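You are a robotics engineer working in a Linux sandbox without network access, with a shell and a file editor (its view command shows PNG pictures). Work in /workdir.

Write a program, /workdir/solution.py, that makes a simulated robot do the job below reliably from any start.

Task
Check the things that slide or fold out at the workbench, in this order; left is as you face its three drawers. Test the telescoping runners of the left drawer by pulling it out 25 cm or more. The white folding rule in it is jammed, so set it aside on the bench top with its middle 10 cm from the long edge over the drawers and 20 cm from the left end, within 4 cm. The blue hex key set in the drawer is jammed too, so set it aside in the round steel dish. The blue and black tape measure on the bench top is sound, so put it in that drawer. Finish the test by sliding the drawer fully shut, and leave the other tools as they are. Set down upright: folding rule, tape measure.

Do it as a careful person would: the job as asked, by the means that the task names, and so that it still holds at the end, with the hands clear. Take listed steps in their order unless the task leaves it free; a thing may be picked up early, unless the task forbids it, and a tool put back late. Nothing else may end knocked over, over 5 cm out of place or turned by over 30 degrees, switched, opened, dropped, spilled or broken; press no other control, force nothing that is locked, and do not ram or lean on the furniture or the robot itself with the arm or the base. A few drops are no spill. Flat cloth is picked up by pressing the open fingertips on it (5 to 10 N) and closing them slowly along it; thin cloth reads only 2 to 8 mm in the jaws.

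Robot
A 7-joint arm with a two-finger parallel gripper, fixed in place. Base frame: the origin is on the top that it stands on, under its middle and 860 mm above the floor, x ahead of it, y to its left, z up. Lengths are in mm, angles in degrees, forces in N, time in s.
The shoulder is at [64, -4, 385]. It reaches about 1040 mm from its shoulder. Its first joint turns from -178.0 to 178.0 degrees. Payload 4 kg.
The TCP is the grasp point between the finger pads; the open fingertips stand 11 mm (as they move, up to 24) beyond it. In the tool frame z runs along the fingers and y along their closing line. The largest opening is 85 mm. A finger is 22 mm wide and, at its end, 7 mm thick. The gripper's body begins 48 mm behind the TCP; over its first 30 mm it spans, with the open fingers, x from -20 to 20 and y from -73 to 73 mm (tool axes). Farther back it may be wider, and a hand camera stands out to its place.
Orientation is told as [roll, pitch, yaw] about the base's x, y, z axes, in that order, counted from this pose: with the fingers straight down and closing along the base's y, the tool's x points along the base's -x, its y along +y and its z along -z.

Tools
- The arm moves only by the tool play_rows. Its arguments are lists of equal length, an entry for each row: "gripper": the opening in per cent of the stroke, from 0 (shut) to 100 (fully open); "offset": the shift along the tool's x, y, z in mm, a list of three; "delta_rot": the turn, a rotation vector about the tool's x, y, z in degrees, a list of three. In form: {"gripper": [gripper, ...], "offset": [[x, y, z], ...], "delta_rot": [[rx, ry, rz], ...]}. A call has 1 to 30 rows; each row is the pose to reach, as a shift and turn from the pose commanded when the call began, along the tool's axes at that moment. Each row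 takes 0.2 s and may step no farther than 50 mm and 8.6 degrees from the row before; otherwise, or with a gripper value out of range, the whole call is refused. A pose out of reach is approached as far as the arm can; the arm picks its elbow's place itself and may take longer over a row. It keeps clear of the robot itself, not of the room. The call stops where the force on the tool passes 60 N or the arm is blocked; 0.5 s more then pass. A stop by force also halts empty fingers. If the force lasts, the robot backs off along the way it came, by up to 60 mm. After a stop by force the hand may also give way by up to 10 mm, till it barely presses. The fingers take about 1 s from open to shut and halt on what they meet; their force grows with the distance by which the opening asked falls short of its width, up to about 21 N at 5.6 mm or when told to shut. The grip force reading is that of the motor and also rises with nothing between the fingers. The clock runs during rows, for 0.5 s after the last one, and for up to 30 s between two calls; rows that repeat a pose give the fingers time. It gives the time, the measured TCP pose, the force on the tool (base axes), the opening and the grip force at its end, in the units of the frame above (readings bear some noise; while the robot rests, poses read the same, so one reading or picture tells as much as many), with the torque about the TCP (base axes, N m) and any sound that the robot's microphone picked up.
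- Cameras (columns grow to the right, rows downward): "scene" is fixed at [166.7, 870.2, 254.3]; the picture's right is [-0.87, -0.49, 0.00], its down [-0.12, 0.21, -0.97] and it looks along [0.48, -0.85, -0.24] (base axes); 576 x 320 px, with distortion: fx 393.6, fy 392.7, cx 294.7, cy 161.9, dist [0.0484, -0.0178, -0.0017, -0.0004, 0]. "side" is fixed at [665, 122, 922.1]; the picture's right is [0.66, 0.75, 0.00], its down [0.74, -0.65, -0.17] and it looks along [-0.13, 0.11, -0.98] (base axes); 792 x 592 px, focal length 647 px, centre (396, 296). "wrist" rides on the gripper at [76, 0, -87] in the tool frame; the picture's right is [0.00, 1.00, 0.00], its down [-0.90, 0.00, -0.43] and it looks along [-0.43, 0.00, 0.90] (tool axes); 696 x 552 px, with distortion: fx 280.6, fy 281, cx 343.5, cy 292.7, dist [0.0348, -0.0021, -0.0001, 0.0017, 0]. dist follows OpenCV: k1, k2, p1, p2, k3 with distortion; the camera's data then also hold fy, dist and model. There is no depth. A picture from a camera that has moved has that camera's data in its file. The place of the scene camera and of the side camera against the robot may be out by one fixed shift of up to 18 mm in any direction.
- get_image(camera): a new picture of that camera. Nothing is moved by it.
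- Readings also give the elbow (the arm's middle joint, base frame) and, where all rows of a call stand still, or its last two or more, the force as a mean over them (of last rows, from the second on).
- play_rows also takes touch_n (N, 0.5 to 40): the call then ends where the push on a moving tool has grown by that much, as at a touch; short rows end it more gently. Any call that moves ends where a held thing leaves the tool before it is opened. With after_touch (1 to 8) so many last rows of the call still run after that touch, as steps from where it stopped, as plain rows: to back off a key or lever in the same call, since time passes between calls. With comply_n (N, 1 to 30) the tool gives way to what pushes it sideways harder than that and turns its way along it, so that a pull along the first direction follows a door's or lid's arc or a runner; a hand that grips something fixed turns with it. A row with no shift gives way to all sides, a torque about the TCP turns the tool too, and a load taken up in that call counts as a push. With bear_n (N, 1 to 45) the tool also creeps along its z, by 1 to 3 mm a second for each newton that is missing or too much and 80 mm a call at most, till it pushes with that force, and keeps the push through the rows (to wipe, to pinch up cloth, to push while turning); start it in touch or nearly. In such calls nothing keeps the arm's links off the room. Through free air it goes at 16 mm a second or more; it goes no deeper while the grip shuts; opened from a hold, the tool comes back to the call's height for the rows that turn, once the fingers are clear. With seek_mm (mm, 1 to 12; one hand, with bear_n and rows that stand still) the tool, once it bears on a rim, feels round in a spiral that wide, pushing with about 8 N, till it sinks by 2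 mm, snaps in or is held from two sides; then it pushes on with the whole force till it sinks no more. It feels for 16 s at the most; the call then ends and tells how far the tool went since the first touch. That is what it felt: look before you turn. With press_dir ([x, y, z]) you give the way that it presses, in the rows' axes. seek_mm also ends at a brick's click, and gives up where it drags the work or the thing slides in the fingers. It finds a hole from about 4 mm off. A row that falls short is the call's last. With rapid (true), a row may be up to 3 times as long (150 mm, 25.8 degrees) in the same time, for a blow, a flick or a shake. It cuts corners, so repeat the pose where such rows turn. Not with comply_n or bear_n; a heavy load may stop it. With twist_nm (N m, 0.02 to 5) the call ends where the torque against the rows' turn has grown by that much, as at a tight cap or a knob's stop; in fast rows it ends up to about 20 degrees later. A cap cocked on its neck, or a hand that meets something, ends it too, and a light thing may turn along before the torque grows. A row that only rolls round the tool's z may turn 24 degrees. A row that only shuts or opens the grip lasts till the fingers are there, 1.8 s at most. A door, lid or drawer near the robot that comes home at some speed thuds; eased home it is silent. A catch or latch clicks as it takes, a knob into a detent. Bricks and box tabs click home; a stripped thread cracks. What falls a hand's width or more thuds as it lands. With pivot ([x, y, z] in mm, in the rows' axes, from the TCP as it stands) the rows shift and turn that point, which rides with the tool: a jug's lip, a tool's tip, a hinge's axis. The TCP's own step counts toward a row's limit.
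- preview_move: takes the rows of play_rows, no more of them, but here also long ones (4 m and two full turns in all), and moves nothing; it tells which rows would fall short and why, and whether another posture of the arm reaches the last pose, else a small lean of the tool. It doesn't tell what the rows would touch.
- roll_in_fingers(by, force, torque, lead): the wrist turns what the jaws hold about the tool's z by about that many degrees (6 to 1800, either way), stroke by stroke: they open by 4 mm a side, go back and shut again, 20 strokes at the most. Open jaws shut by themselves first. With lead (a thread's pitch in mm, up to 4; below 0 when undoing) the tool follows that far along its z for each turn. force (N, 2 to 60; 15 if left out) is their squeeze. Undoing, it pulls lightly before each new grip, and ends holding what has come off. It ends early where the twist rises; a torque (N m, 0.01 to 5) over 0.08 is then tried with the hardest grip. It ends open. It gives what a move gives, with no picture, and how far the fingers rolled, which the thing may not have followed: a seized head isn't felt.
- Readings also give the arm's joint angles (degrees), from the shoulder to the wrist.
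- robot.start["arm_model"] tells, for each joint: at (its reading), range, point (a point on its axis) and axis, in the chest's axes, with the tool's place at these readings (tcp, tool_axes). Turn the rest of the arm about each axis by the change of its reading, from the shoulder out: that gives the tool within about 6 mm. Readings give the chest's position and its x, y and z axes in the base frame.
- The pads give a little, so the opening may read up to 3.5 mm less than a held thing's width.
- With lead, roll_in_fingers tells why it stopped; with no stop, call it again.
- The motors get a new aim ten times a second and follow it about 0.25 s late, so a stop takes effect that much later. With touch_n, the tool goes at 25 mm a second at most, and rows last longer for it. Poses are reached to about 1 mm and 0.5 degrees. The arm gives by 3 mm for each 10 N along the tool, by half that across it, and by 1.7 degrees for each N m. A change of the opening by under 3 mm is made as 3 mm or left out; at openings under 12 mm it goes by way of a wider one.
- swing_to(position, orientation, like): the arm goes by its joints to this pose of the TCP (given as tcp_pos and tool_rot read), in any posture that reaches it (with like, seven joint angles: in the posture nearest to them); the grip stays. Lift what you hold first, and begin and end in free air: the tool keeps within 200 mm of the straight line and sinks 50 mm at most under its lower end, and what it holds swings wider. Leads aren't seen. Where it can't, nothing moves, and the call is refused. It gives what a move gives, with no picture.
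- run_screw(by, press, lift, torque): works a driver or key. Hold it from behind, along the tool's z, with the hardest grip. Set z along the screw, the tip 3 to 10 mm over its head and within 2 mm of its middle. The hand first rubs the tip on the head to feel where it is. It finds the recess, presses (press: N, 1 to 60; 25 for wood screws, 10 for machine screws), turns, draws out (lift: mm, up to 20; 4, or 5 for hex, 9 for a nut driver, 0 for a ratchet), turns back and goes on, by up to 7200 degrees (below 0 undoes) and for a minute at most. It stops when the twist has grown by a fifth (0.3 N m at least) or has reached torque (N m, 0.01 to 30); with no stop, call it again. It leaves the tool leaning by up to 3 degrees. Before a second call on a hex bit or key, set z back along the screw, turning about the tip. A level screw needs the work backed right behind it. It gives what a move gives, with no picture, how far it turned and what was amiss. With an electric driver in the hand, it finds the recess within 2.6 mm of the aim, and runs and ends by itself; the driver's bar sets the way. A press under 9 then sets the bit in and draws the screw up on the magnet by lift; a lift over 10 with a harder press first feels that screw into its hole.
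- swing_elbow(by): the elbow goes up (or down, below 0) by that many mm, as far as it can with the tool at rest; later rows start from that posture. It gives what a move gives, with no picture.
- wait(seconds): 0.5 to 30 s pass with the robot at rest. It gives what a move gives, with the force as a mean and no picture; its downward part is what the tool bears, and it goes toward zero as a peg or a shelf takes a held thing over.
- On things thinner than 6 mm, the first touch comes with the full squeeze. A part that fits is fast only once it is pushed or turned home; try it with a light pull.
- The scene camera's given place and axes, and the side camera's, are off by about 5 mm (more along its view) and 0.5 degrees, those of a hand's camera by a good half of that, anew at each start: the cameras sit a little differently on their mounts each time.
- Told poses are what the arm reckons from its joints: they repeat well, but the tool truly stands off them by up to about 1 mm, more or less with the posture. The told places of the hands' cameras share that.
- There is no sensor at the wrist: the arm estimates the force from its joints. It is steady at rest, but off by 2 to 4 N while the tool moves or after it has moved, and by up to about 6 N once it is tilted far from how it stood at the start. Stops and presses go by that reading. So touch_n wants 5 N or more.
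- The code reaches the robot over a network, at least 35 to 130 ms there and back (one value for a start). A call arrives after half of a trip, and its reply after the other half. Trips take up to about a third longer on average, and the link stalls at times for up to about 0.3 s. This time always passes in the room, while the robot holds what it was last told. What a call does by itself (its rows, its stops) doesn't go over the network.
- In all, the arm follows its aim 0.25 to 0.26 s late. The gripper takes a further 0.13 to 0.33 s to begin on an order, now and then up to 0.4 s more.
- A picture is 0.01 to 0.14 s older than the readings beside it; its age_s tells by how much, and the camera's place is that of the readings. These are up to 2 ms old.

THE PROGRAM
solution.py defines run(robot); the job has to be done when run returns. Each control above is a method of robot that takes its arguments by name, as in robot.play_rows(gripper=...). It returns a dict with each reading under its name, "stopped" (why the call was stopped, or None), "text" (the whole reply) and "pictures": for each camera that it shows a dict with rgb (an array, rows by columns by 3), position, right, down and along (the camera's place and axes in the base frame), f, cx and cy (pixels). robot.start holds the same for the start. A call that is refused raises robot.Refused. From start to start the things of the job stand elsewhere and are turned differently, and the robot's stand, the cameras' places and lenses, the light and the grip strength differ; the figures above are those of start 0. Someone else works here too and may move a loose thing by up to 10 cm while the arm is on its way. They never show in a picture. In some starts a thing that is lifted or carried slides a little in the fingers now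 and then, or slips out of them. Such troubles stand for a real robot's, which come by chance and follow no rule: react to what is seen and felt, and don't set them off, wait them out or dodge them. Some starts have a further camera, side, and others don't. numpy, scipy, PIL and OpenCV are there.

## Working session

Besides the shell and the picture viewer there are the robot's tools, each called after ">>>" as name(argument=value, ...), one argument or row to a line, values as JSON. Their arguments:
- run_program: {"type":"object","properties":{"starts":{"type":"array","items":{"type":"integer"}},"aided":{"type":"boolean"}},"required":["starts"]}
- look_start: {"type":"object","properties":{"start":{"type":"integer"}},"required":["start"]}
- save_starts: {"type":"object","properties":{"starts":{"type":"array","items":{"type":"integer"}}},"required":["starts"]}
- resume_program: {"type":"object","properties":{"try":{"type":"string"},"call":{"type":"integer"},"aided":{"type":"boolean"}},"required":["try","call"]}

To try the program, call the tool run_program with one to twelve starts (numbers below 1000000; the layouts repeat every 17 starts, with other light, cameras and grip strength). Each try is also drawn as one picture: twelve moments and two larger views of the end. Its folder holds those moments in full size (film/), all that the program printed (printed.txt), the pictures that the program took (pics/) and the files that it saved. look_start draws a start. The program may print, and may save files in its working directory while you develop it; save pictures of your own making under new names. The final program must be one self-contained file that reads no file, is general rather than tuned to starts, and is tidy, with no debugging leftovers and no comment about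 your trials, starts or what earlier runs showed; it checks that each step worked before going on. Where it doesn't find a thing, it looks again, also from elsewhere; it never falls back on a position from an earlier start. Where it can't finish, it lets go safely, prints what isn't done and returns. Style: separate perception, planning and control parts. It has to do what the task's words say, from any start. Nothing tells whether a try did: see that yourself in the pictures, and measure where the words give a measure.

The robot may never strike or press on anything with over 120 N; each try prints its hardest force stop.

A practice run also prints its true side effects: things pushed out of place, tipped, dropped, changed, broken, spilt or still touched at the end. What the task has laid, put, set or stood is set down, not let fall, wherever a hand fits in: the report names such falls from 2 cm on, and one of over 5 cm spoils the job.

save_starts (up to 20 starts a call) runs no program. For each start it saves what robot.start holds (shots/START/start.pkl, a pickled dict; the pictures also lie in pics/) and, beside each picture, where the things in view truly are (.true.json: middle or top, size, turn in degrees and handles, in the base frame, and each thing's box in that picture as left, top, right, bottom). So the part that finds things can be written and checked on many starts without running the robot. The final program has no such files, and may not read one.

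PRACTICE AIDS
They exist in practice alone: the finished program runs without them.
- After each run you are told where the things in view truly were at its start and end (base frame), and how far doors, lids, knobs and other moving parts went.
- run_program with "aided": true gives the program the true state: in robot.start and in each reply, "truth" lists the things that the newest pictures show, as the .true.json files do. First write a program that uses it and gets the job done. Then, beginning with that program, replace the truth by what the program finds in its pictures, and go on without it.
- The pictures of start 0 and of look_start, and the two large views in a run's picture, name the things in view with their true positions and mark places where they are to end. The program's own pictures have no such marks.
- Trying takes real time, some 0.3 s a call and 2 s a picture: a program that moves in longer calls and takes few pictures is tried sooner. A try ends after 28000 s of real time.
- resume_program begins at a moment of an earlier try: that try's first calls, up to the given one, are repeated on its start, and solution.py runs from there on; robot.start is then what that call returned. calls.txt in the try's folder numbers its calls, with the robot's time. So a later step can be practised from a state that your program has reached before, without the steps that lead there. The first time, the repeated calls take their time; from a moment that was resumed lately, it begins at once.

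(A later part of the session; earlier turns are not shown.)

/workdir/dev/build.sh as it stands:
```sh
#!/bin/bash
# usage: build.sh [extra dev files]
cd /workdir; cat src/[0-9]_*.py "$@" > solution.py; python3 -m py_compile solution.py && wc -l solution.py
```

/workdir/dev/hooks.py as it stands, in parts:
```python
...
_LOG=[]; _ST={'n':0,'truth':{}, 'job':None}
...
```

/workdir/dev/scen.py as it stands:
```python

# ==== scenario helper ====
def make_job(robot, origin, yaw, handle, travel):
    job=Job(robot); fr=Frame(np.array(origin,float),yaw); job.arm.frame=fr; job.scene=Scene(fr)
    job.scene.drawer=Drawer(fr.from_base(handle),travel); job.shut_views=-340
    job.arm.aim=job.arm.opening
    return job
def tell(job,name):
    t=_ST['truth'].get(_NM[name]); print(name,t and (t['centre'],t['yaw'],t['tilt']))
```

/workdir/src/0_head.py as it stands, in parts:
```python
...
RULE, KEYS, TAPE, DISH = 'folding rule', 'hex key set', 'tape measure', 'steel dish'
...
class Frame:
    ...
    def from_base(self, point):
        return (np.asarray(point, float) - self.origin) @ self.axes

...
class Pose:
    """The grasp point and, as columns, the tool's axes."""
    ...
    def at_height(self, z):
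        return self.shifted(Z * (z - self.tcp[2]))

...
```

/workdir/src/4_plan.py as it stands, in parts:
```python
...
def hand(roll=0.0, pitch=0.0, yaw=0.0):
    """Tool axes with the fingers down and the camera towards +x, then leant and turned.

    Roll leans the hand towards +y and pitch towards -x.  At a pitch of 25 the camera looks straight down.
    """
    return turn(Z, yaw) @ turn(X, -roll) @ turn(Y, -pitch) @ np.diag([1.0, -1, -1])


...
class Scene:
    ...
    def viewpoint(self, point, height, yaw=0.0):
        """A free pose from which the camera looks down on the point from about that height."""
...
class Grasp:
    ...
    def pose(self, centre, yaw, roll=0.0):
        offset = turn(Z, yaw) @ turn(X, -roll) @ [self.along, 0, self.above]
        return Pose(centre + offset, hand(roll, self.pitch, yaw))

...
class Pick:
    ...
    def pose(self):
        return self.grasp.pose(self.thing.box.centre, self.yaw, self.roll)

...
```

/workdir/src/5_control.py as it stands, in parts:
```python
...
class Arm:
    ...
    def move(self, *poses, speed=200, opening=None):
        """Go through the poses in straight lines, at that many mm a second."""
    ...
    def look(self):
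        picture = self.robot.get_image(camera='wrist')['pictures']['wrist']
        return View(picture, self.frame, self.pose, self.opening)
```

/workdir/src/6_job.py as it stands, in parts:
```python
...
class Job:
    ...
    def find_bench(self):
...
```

View /workdir/view/a.png

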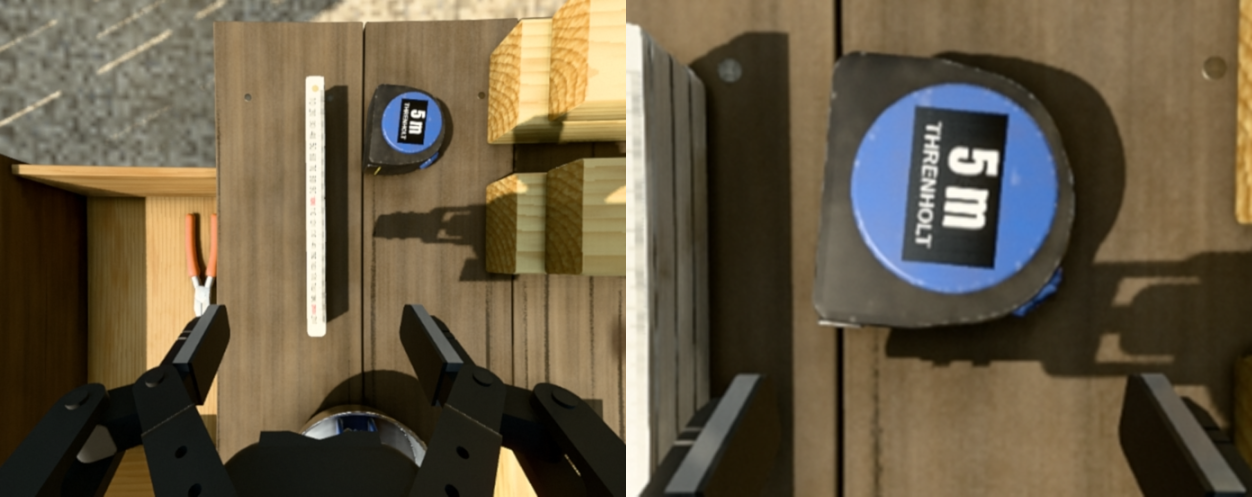

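```bash
cd /workdir && cat > dev/s3.py <<'E'
TESTYAW=90
def topple(job,side):
    arm=job.arm; c=arm.frame.from_base(_ST['truth']['tape measure']['centre'])*[1,1,0]
    arm.move(Pose(c+[0,-45*side,150],hand(0,10)),opening=0)
    arm.move(Pose(c+[0,-45*side,72],hand(0,10)))
    arm.move(Pose(c+[0,12*side,72],hand(0,10)),speed=60)
    arm.move(arm.pose.at_height(150),opening=85)
def _run(robot):
    job=Job(robot); arm=job.arm; job.find_bench()
    side=1 if int(robot.start['tcp_pos'][0]*10)%2 else -1
    topple(job,side)
    c=arm.frame.from_base(_ST['truth']['tape measure']['centre'])*[1,1,0]
    arm.move(job.scene.viewpoint(c,260)); arm.look(); tell(job,TAPE)
    c=arm.frame.from_base(_ST['truth']['tape measure']['centre'])*[1,1,0]
    arm.move(Pose(c+[-15,0,85],hand(0,15,40))); arm.look()
    arm.move(job.scene.viewpoint(np.array([-365,-180,0]),360)); arm.look()
    print(side,_ST['truth']['tape measure']); _LOG[:]=[l for l in _LOG if not l.startswith('MOVED')]
E
dev/build.sh dev/hooks.py dev/scen.py dev/s3.py
```

```text
1205 solution.py
```

>>> run_program(
  starts=[21,22,24,25,28,30,31,32],
  aided=true,
)

```text
start 21: the program ran to its end; ended at 20 s after 15 calls; force stops 0; side effects: none; picture: runs/013_start21/film.png
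truly, at the start (base frame, mm): left bench drawer middle [630.0, -66.0, -130.0], slid to 0.0 (shut 0.0, open 330.0); steel parts dish middle [520.0, 0.0, 21.0], turned 180.0 degrees; tape measure middle [680.0, -80.0, 33.0], turned 180.0 degrees; marking pencil middle [481.0, -300.0, 4.0], turned 176.0 degrees; drill chuck middle [519.0, -442.0, 165.0], turned to 0.0 degrees (shut 0.0, open 360.0); drill direction switch middle [617.0, -424.0, 140.0], slid to 0.0 (shut 0.0, open 8.0); short perch rail middle [260.0, -185.0, 19.0], turned -179.0 degrees; drill trigger middle [588.0, -432.0, 121.0], slid to -0.0 (shut 0.0, open 8.0); cordless drill middle [604.0, -430.0, 96.0], turned -172.0 degrees; perch foot with nails middle [760.0, -280.0, 34.0], turned -90.0 degrees; sanding block middle [270.0, -335.0, 15.0], turned 174.0 degrees
truly, at the end (base frame, mm): left bench drawer middle [630.0, -66.0, -130.0], slid to 0.0 (shut 0.0, open 330.0); steel parts dish middle [520.0, 0.0, 21.0], turned 180.0 degrees; tape measure middle [681.0, -121.0, 33.0], turned -178.0 degrees; marking pencil middle [481.0, -300.0, 4.0], turned 176.0 degrees; perch foot with nails middle [760.0, -280.0, 34.0], turned -90.0 degrees; short perch rail middle [260.0, -185.0, 19.0], turned -179.0 degrees; right nail middle [738.0, -362.0, 82.0], slid to 0.0 (shut 0.0, open 24.0); drill chuck middle [519.0, -442.0, 165.0], turned to 0.0 degrees (shut 0.0, open 360.0); drill trigger middle [588.0, -432.0, 121.0], slid to -0.0 (shut 0.0, open 8.0); cordless drill middle [604.0, -430.0, 96.0], turned -172.0 degrees; left nail middle [782.0, -362.0, 82.0], slid to 0.0 (shut 0.0, open 24.0)
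truly, parts that move: left bench drawer slides from 0 (shut) to 330 (open) mm: 0 at the start, 0 to 0 on the way, 0 at the end; drill chuck turns from 0 (shut) to 360 (open) degrees: 0 at the start, 0 to 0 on the way, 0 at the end; drill direction switch slides from 0 (shut) to 8 (open) mm: 0 at the start, 0 to 0 on the way, 0 at the end; drill trigger slides from 0 (shut) to 8 (open) mm: -0 at the start, -0 to -0 on the way, -0 at the end; right nail slides from 0 (shut) to 24 (open) mm: 0 at the start, 0 to 0 on the way, 0 at the end; left nail slides from 0 (shut) to 24 (open) mm: 0 at the start, 0 to 0 on the way, 0 at the end; right screw slides from 0 (shut) to 28 (open) mm: 0 at the start, 0 to 0 on the way, 0 at the end; left screw slides from 0 (shut) to 28 (open) mm: 0 at the start, 0 to 0 on the way, 0 at the end
tape measure ([681.0, -121.0, 33.0], -178.0, 1)
-1 {'name': 'tape measure', 'centre': [681.0, -121.0, 33.0], 'size': [72.0, 32.0, 67.0], 'yaw': -178.0, 'tilt': 1, 'foot_top_z': [0.0, 67.0], 'held': None}
slips 0 pics 5 []

start 22: the program ran to its end; ended at 23 s after 15 calls; force stops 0; side effects: none; picture: runs/013_start22/film.png
truly, at the start (base frame, mm): left bench drawer middle [630.0, -66.0, -130.0], slid to 0.0 (shut 0.0, open 330.0); steel parts dish middle [520.0, 0.0, 21.0], turned 180.0 degrees; tape measure middle [680.0, -80.0, 33.0], turned 180.0 degrees; perch foot with nails middle [760.0, -280.0, 34.0], turned -90.0 degrees; right nail middle [738.0, -362.0, 82.0], slid to 0.0 (shut 0.0, open 24.0); marking pencil middle [481.0, -300.0, 4.0], turned 176.0 degrees; left nail middle [782.0, -362.0, 82.0], slid to 0.0 (shut 0.0, open 24.0); cordless drill middle [604.0, -430.0, 96.0], turned -172.0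 degrees; perch foot with screws middle [890.0, -280.0, 34.0], turned -90.0 degrees; short perch rail middle [260.0, -185.0, 19.0], turned -179.0 degrees; sanding block middle [270.0, -335.0, 15.0], turned 174.0 degrees
truly, at the end (base frame, mm): left bench drawer middle [630.0, -66.0, -130.0], slid to 0.0 (shut 0.0, open 330.0); steel parts dish middle [520.0, 0.0, 21.0], turned 180.0 degrees; tape measure middle [680.0, -122.0, 33.0], turned -180.0 degrees; marking pencil middle [481.0, -300.0, 4.0], turned 176.0 degrees; perch foot with nails middle [760.0, -280.0, 34.0], turned -90.0 degrees; short perch rail middle [260.0, -185.0, 19.0], turned -179.0 degrees; right nail middle [738.0, -362.0, 82.0], slid to 0.0 (shut 0.0, open 24.0); cordless drill middle [604.0, -430.0, 96.0], turned -172.0 degrees; left nail middle [782.0, -362.0, 82.0], slid to 0.0 (shut 0.0, open 24.0)
truly, parts that move: left bench drawer slides from 0 (shut) to 330 (open) mm: 0 at the start, 0 to 0 on the way, 0 at the end; right nail slides from 0 (shut) to 24 (open) mm: 0 at the start, 0 to 0 on the way, 0 at the end; left nail slides from 0 (shut) to 24 (open) mm: 0 at the start, 0 to 0 on the way, 0 at the end; right screw slides from 0 (shut) to 28 (open) mm: 0 at the start, 0 to 0 on the way, 0 at the end; left screw slides from 0 (shut) to 28 (open) mm: 0 at the start, 0 to 0 on the way, 0 at the end
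tape measure ([680.0, -122.0, 33.0], -180.0, 1)
-1 {'name': 'tape measure', 'centre': [680.0, -122.0, 33.0], 'size': [72.0, 32.0, 67.0], 'yaw': -180.0, 'tilt': 1, 'foot_top_z': [0.0, 67.0], 'held': None}
slips 0 pics 5 []

start 24: the program ran to its end; ended at 21 s after 15 calls; force stops 0; side effects: none; picture: runs/013_start24/film.png
truly, at the start (base frame, mm): left bench drawer middle [630.0, -66.0, -130.0], slid to 0.0 (shut 0.0, open 330.0); steel parts dish middle [520.0, 0.0, 21.0], turned 180.0 degrees; tape measure middle [680.0, -80.0, 33.0], turned 180.0 degrees; marking pencil middle [481.0, -300.0, 4.0], turned 176.0 degrees; drill chuck middle [519.0, -442.0, 165.0], turned to 0.0 degrees (shut 0.0, open 360.0); drill direction switch middle [617.0, -424.0, 140.0], slid to 0.0 (shut 0.0, open 8.0); drill trigger middle [588.0, -432.0, 121.0], slid to -0.0 (shut 0.0, open 8.0); cordless drill middle [604.0, -430.0, 96.0], turned -172.0 degrees; perch foot with nails middle [760.0, -280.0, 34.0], turned -90.0 degrees; short perch rail middle [260.0, -185.0, 19.0], turned -179.0 degrees; sanding block middle [270.0, -335.0, 15.0], turned 174.0 degrees; wing nut middle [320.0, -430.0, 10.0], turned 180.0 degrees; right screw middle [868.0, -362.0, 83.0], slid to 0.0 (shut 0.0, open 28.0)
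truly, at the end (base frame, mm): left bench drawer middle [630.0, -66.0, -130.0], slid to 0.0 (shut 0.0, open 330.0); steel parts dish middle [520.0, 0.0, 21.0], turned 180.0 degrees; tape measure middle [680.0, -122.0, 33.0], turned -180.0 degrees; marking pencil middle [481.0, -300.0, 4.0], turned 176.0 degrees; perch foot with nails middle [760.0, -280.0, 34.0], turned -90.0 degrees; short perch rail middle [260.0, -185.0, 19.0], turned -179.0 degrees; right nail middle [738.0, -362.0, 82.0], slid to 0.0 (shut 0.0, open 24.0); drill chuck middle [519.0, -442.0, 165.0], turned to 0.0 degrees (shut 0.0, open 360.0); cordless drill middle [604.0, -430.0, 96.0], turned -172.0 degrees; left nail middle [782.0, -362.0, 82.0], slid to 0.0 (shut 0.0, open 24.0)
truly, parts that move: left bench drawer slides from 0 (shut) to 330 (open) mm: 0 at the start, 0 to 0 on the way, 0 at the end; drill chuck turns from 0 (shut) to 360 (open) degrees: 0 at the start, 0 to 0 on the way, 0 at the end; drill direction switch slides from 0 (shut) to 8 (open) mm: 0 at the start, 0 to 0 on the way, 0 at the end; drill trigger slides from 0 (shut) to 8 (open) mm: -0 at the start, -0 to -0 on the way, -0 at the end; right screw slides from 0 (shut) to 28 (open) mm: 0 at the start, 0 to 0 on the way, 0 at the end; right nail slides from 0 (shut) to 24 (open) mm: 0 at the start, 0 to 0 on the way, 0 at the end; left nail slides from 0 (shut) to 24 (open) mm: 0 at the start, 0 to 0 on the way, 0 at the end; left screw slides from 0 (shut) to 28 (open) mm: 0 at the start, 0 to 0 on the way, 0 at the end
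tape measure ([680.0, -122.0, 33.0], -180.0, 1)
-1 {'name': 'tape measure', 'centre': [680.0, -122.0, 33.0], 'size': [72.0, 32.0, 67.0], 'yaw': -180.0, 'tilt': 1, 'foot_top_z': [0.0, 67.0], 'held': None}
slips 0 pics 5 []

start 25: the program ran to its end; ended at 23 s after 15 calls; force stops 0; side effects: none; picture: runs/013_start25/film.png
truly, at the start (base frame, mm): left bench drawer middle [630.0, -66.0, -130.0], slid to 0.0 (shut 0.0, open 330.0); steel parts dish middle [520.0, 0.0, 21.0], turned 180.0 degrees; tape measure middle [680.0, -80.0, 33.0], turned 180.0 degrees; drill direction switch middle [617.0, -424.0, 140.0], slid to 0.0 (shut 0.0, open 8.0); drill chuck middle [520.0, -441.0, 165.0], turned to 0.0 degrees (shut 0.0, open 360.0); marking pencil middle [481.0, -300.0, 4.0], turned 176.0 degrees; drill trigger middle [589.0, -432.0, 121.0], slid to -0.0 (shut 0.0, open 8.0); right nail middle [738.0, -362.0, 82.0], slid to 0.0 (shut 0.0, open 24.0); perch foot with nails middle [760.0, -280.0, 34.0], turned -90.0 degrees; cordless drill middle [604.0, -429.0, 96.0], turned -172.0 degrees; left nail middle [782.0, -362.0, 82.0], slid to 0.0 (shut 0.0, open 24.0); short perch rail middle [260.0, -185.0, 19.0], turned -179.0 degrees; right screw middle [868.0, -362.0, 83.0], slid to 0.0 (shut 0.0, open 28.0); perch foot with screws middle [890.0, -280.0, 34.0], turned -90.0 degrees
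truly, at the end (base frame, mm): left bench drawer middle [630.0, -66.0, -130.0], slid to 0.0 (shut 0.0, open 330.0); steel parts dish middle [520.0, 0.0, 21.0], turned 180.0 degrees; tape measure middle [680.0, -39.0, 33.0], turned 179.0 degrees; marking pencil middle [481.0, -300.0, 4.0], turned 176.0 degrees; perch foot with nails middle [760.0, -280.0, 34.0], turned -90.0 degrees; short perch rail middle [260.0, -185.0, 19.0], turned -179.0 degrees; drill direction switch middle [617.0, -424.0, 140.0], slid to 0.0 (shut 0.0, open 8.0); right nail middle [738.0, -362.0, 82.0], slid to 0.0 (shut 0.0, open 24.0); drill chuck middle [520.0, -441.0, 165.0], turned to 0.0 degrees (shut 0.0, open 360.0); drill trigger middle [589.0, -432.0, 121.0], slid to -0.0 (shut 0.0, open 8.0); cordless drill middle [604.0, -429.0, 96.0], turned -172.0 degrees; left nail middle [782.0, -362.0, 82.0], slid to 0.0 (shut 0.0, open 24.0)
truly, parts that move: left bench drawer slides from 0 (shut) to 330 (open) mm: 0 at the start, 0 to 0 on the way, 0 at the end; drill direction switch slides from 0 (shut) to 8 (open) mm: 0 at the start, 0 to 0 on the way, 0 at the end; drill chuck turns from 0 (shut) to 360 (open) degrees: 0 at the start, 0 to 0 on the way, 0 at the end; drill trigger slides from 0 (shut) to 8 (open) mm: -0 at the start, -0 to -0 on the way, -0 at the end; right nail slides from 0 (shut) to 24 (open) mm: 0 at the start, 0 to 0 on the way, 0 at the end; left nail slides from 0 (shut) to 24 (open) mm: 0 at the start, 0 to 0 on the way, 0 at the end; right screw slides from 0 (shut) to 28 (open) mm: 0 at the start, 0 to 0 on the way, 0 at the end; left screw slides from 0 (shut) to 28 (open) mm: 0 at the start, 0 to 0 on the way, 0 at the end
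tape measure ([680.0, -39.0, 33.0], 179.0, 1)
1 {'name': 'tape measure', 'centre': [680.0, -39.0, 33.0], 'size': [72.0, 32.0, 67.0], 'yaw': 179.0, 'tilt': 1, 'foot_top_z': [0.0, 67.0], 'held': None}
slips 0 pics 5 []

start 28: the program ran to its end; ended at 24 s after 15 calls; force stops 0; side effects: none; picture: runs/013_start28/film.png
truly, at the start (base frame, mm): left bench drawer middle [630.0, -66.0, -130.0], slid to 0.0 (shut 0.0, open 330.0); steel parts dish middle [520.0, 0.0, 21.0], turned 180.0 degrees; tape measure middle [680.0, -80.0, 33.0], turned 180.0 degrees
truly, at the end (base frame, mm): left bench drawer middle [630.0, -66.0, -130.0], slid to 0.0 (shut 0.0, open 330.0); steel parts dish middle [520.0, 0.0, 21.0], turned 180.0 degrees; tape measure middle [680.0, -39.0, 33.0], turned 179.0 degrees; marking pencil middle [481.0, -300.0, 4.0], turned 176.0 degrees; perch foot with nails middle [760.0, -280.0, 34.0], turned -90.0 degrees; short perch rail middle [260.0, -185.0, 19.0], turned -179.0 degrees; drill chuck middle [519.0, -442.0, 165.0], turned to 0.0 degrees (shut 0.0, open 360.0); right nail middle [738.0, -362.0, 82.0], slid to 0.0 (shut 0.0, open 24.0); drill trigger middle [588.0, -432.0, 121.0], slid to -0.0 (shut 0.0, open 8.0); cordless drill middle [604.0, -430.0, 96.0], turned -172.0 degrees; left nail middle [782.0, -362.0, 82.0], slid to 0.0 (shut 0.0, open 24.0)
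truly, parts that move: left bench drawer slides from 0 (shut) to 330 (open) mm: 0 at the start, 0 to 0 on the way, 0 at the end; right nail slides from 0 (shut) to 24 (open) mm: 0 at the start, 0 to 0 on the way, 0 at the end; left nail slides from 0 (shut) to 24 (open) mm: 0 at the start, 0 to 0 on the way, 0 at the end; right screw slides from 0 (shut) to 28 (open) mm: 0 at the start, 0 to 0 on the way, 0 at the end; drill trigger slides from 0 (shut) to 8 (open) mm: -0 at the start, -0 to -0 on the way, -0 at the end; left screw slides from 0 (shut) to 28 (open) mm: 0 at the start, 0 to 0 on the way, 0 at the end; drill chuck turns from 0 (shut) to 360 (open) degrees: 0 at the start, 0 to 0 on the way, 0 at the end
tape measure ([680.0, -39.0, 33.0], 179.0, 1)
1 {'name': 'tape measure', 'centre': [680.0, -39.0, 33.0], 'size': [72.0, 32.0, 67.0], 'yaw': 179.0, 'tilt': 1, 'foot_top_z': [0.0, 67.0], 'held': None}
slips 0 pics 5 []

start 30: the program ran to its end; ended at 24 s after 15 calls; force stops 0; side effects: none; picture: runs/013_start30/film.png
truly, at the start (base frame, mm): left bench drawer middle [630.0, -66.0, -130.0], slid to 0.0 (shut 0.0, open 330.0); steel parts dish middle [520.0, 0.0, 21.0], turned 180.0 degrees; tape measure middle [680.0, -80.0, 33.0], turned 180.0 degrees; short perch rail middle [260.0, -185.0, 19.0], turned -179.0 degrees
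truly, at the end (base frame, mm): left bench drawer middle [630.0, -66.0, -130.0], slid to 0.0 (shut 0.0, open 330.0); steel parts dish middle [520.0, 0.0, 21.0], turned 180.0 degrees; tape measure middle [679.0, -120.0, 33.0], turned -180.0 degrees; marking pencil middle [481.0, -300.0, 4.0], turned 176.0 degrees; perch foot with nails middle [760.0, -280.0, 34.0], turned -90.0 degrees; short perch rail middle [260.0, -185.0, 19.0], turned -179.0 degrees; right nail middle [738.0, -362.0, 82.0], slid to 0.0 (shut 0.0, open 24.0); drill chuck middle [519.0, -442.0, 165.0], turned to 0.0 degrees (shut 0.0, open 360.0); drill trigger middle [588.0, -432.0, 121.0], slid to -0.0 (shut 0.0, open 8.0); cordless drill middle [604.0, -430.0, 96.0], turned -172.0 degrees; left nail middle [782.0, -362.0, 82.0], slid to 0.0 (shut 0.0, open 24.0)
truly, parts that move: left bench drawer slides from 0 (shut) to 330 (open) mm: 0 at the start, 0 to 0 on the way, 0 at the end; right nail slides from 0 (shut) to 24 (open) mm: 0 at the start, 0 to 0 on the way, 0 at the end; left nail slides from 0 (shut) to 24 (open) mm: 0 at the start, 0 to 0 on the way, 0 at the end; right screw slides from 0 (shut) to 28 (open) mm: 0 at the start, 0 to 0 on the way, 0 at the end; left screw slides from 0 (shut) to 28 (open) mm: 0 at the start, 0 to 0 on the way, 0 at the end; drill trigger slides from 0 (shut) to 8 (open) mm: -0 at the start, -0 to -0 on the way, -0 at the end; drill chuck turns from 0 (shut) to 360 (open) degrees: 0 at the start, 0 to 0 on the way, 0 at the end
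tape measure ([679.0, -120.0, 33.0], -180.0, 1)
-1 {'name': 'tape measure', 'centre': [679.0, -120.0, 33.0], 'size': [72.0, 32.0, 67.0], 'yaw': -180.0, 'tilt': 1, 'foot_top_z': [0.0, 67.0], 'held': None}
slips 0 pics 5 []

start 31: the program ran to its end; ended at 24 s after 15 calls; force stops 0; side effects: none; picture: runs/013_start31/film.png
truly, at the start (base frame, mm): left bench drawer middle [580.0, -66.0, -130.0], slid to 0.0 (shut 0.0, open 330.0); steel parts dish middle [470.0, 0.0, 21.0], turned 180.0 degrees; tape measure middle [630.0, -80.0, 33.0], turned 180.0 degrees; perch foot with nails middle [710.0, -280.0, 34.0], turned -90.0 degrees; marking pencil middle [431.0, -300.0, 4.0], turned 176.0 degrees; right nail middle [688.0, -362.0, 82.0], slid to 0.0 (shut 0.0, open 24.0); left nail middle [732.0, -362.0, 82.0], slid to 0.0 (shut 0.0, open 24.0); short perch rail middle [210.0, -185.0, 19.0], turned -179.0 degrees
truly, at the end (base frame, mm): left bench drawer middle [580.0, -66.0, -130.0], slid to 0.0 (shut 0.0, open 330.0); steel parts dish middle [470.0, 0.0, 21.0], turned 180.0 degrees; tape measure middle [629.0, -38.0, 33.0], turned 179.0 degrees; marking pencil middle [431.0, -300.0, 4.0], turned 176.0 degrees; perch foot with nails middle [710.0, -280.0, 34.0], turned -90.0 degrees; short perch rail middle [210.0, -185.0, 19.0], turned -179.0 degrees; right nail middle [688.0, -362.0, 82.0], slid to 0.0 (shut 0.0, open 24.0); drill chuck middle [469.0, -441.0, 165.0], turned to 0.0 degrees (shut 0.0, open 360.0); drill trigger middle [538.0, -432.0, 121.0], slid to -0.0 (shut 0.0, open 8.0); cordless drill middle [554.0, -430.0, 96.0], turned -172.0 degrees; left nail middle [732.0, -362.0, 82.0], slid to 0.0 (shut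 0.0, open 24.0)
truly, parts that move: left bench drawer slides from 0 (shut) to 330 (open) mm: 0 at the start, 0 to 0 on the way, 0 at the end; right nail slides from 0 (shut) to 24 (open) mm: 0 at the start, 0 to 0 on the way, 0 at the end; left nail slides from 0 (shut) to 24 (open) mm: 0 at the start, 0 to 0 on the way, 0 at the end; right screw slides from 0 (shut) to 28 (open) mm: 0 at the start, 0 to 0 on the way, 0 at the end; left screw slides from 0 (shut) to 28 (open) mm: 0 at the start, 0 to 0 on the way, 0 at the end; drill trigger slides from 0 (shut) to 8 (open) mm: -0 at the start, -0 to -0 on the way, -0 at the end; drill chuck turns from 0 (shut) to 360 (open) degrees: 0 at the start, 0 to 0 on the way, 0 at the end
tape measure ([629.0, -38.0, 33.0], 179.0, 1)
1 {'name': 'tape measure', 'centre': [629.0, -38.0, 33.0], 'size': [72.0, 32.0, 67.0], 'yaw': 179.0, 'tilt': 1, 'foot_top_z': [0.0, 67.0], 'held': None}
slips 0 pics 5 []

start 32: the program ran to its end; ended at 22 s after 15 calls; force stops 0; side effects: none; picture: runs/013_start32/film.png
truly, at the start (base frame, mm): left bench drawer middle [630.0, -66.0, -130.0], slid to 0.0 (shut 0.0, open 330.0); workbench top [170.0, -245.0, 0.0], turned 180.0 degrees; steel parts dish middle [520.0, 0.0, 21.0], turned 180.0 degrees; tape measure middle [680.0, -80.0, 33.0], turned 180.0 degrees; marking pencil middle [481.0, -300.0, 4.0], turned 176.0 degrees; drill chuck middle [519.0, -442.0, 165.0], turned to 0.0 degrees (shut 0.0, open 360.0); drill direction switch middle [617.0, -424.0, 140.0], slid to 0.0 (shut 0.0, open 8.0); drill trigger middle [588.0, -432.0, 121.0], slid to -0.0 (shut 0.0, open 8.0); perch foot with nails middle [760.0, -280.0, 34.0], turned -90.0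 degrees; short perch rail middle [260.0, -185.0, 19.0], turned -179.0 degrees; right nail middle [738.0, -362.0, 82.0], slid to 0.0 (shut 0.0, open 24.0); cordless drill middle [604.0, -430.0, 96.0], turned -172.0 degrees; sanding block middle [270.0, -335.0, 15.0], turned 174.0 degrees
truly, at the end (base frame, mm): left bench drawer middle [630.0, -66.0, -130.0], slid to 0.0 (shut 0.0, open 330.0); workbench top [170.0, -245.0, 0.0], turned 180.0 degrees; steel parts dish middle [520.0, 0.0, 21.0], turned 180.0 degrees; tape measure middle [680.0, -121.0, 33.0], turned -180.0 degrees; marking pencil middle [481.0, -300.0, 4.0], turned 176.0 degrees; perch foot with nails middle [760.0, -280.0, 34.0], turned -90.0 degrees; short perch rail middle [260.0, -185.0, 19.0], turned -179.0 degrees; right nail middle [738.0, -362.0, 82.0], slid to 0.0 (shut 0.0, open 24.0); drill chuck middle [519.0, -442.0, 165.0], turned to 0.0 degrees (shut 0.0, open 360.0); drill trigger middle [588.0, -432.0, 121.0], slid to -0.0 (shut 0.0, open 8.0); cordless drill middle [604.0, -430.0, 96.0], turned -172.0 degrees; left nail middle [782.0, -362.0, 82.0], slid to 0.0 (shut 0.0, open 24.0)
truly, parts that move: left bench drawer slides from 0 (shut) to 330 (open) mm: 0 at the start, 0 to 0 on the way, 0 at the end; drill chuck turns from 0 (shut) to 360 (open) degrees: 0 at the start, 0 to 0 on the way, 0 at the end; drill direction switch slides from 0 (shut) to 8 (open) mm: 0 at the start, 0 to 0 on the way, 0 at the end; drill trigger slides from 0 (shut) to 8 (open) mm: -0 at the start, -0 to -0 on the way, -0 at the end; right nail slides from 0 (shut) to 24 (open) mm: 0 at the start, 0 to 0 on the way, 0 at the end; left nail slides from 0 (shut) to 24 (open) mm: 0 at the start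, 0 to 0 on the way, 0 at the end; right screw slides from 0 (shut) to 28 (open) mm: 0 at the start, 0 to 0 on the way, 0 at the end; left screw slides from 0 (shut) to 28 (open) mm: 0 at the start, 0 to 0 on the way, 0 at the end
tape measure ([680.0, -121.0, 33.0], -180.0, 1)
-1 {'name': 'tape measure', 'centre': [680.0, -121.0, 33.0], 'size': [72.0, 32.0, 67.0], 'yaw': -180.0, 'tilt': 1, 'foot_top_z': [0.0, 67.0], 'held': None}
slips 0 pics 5 []
```

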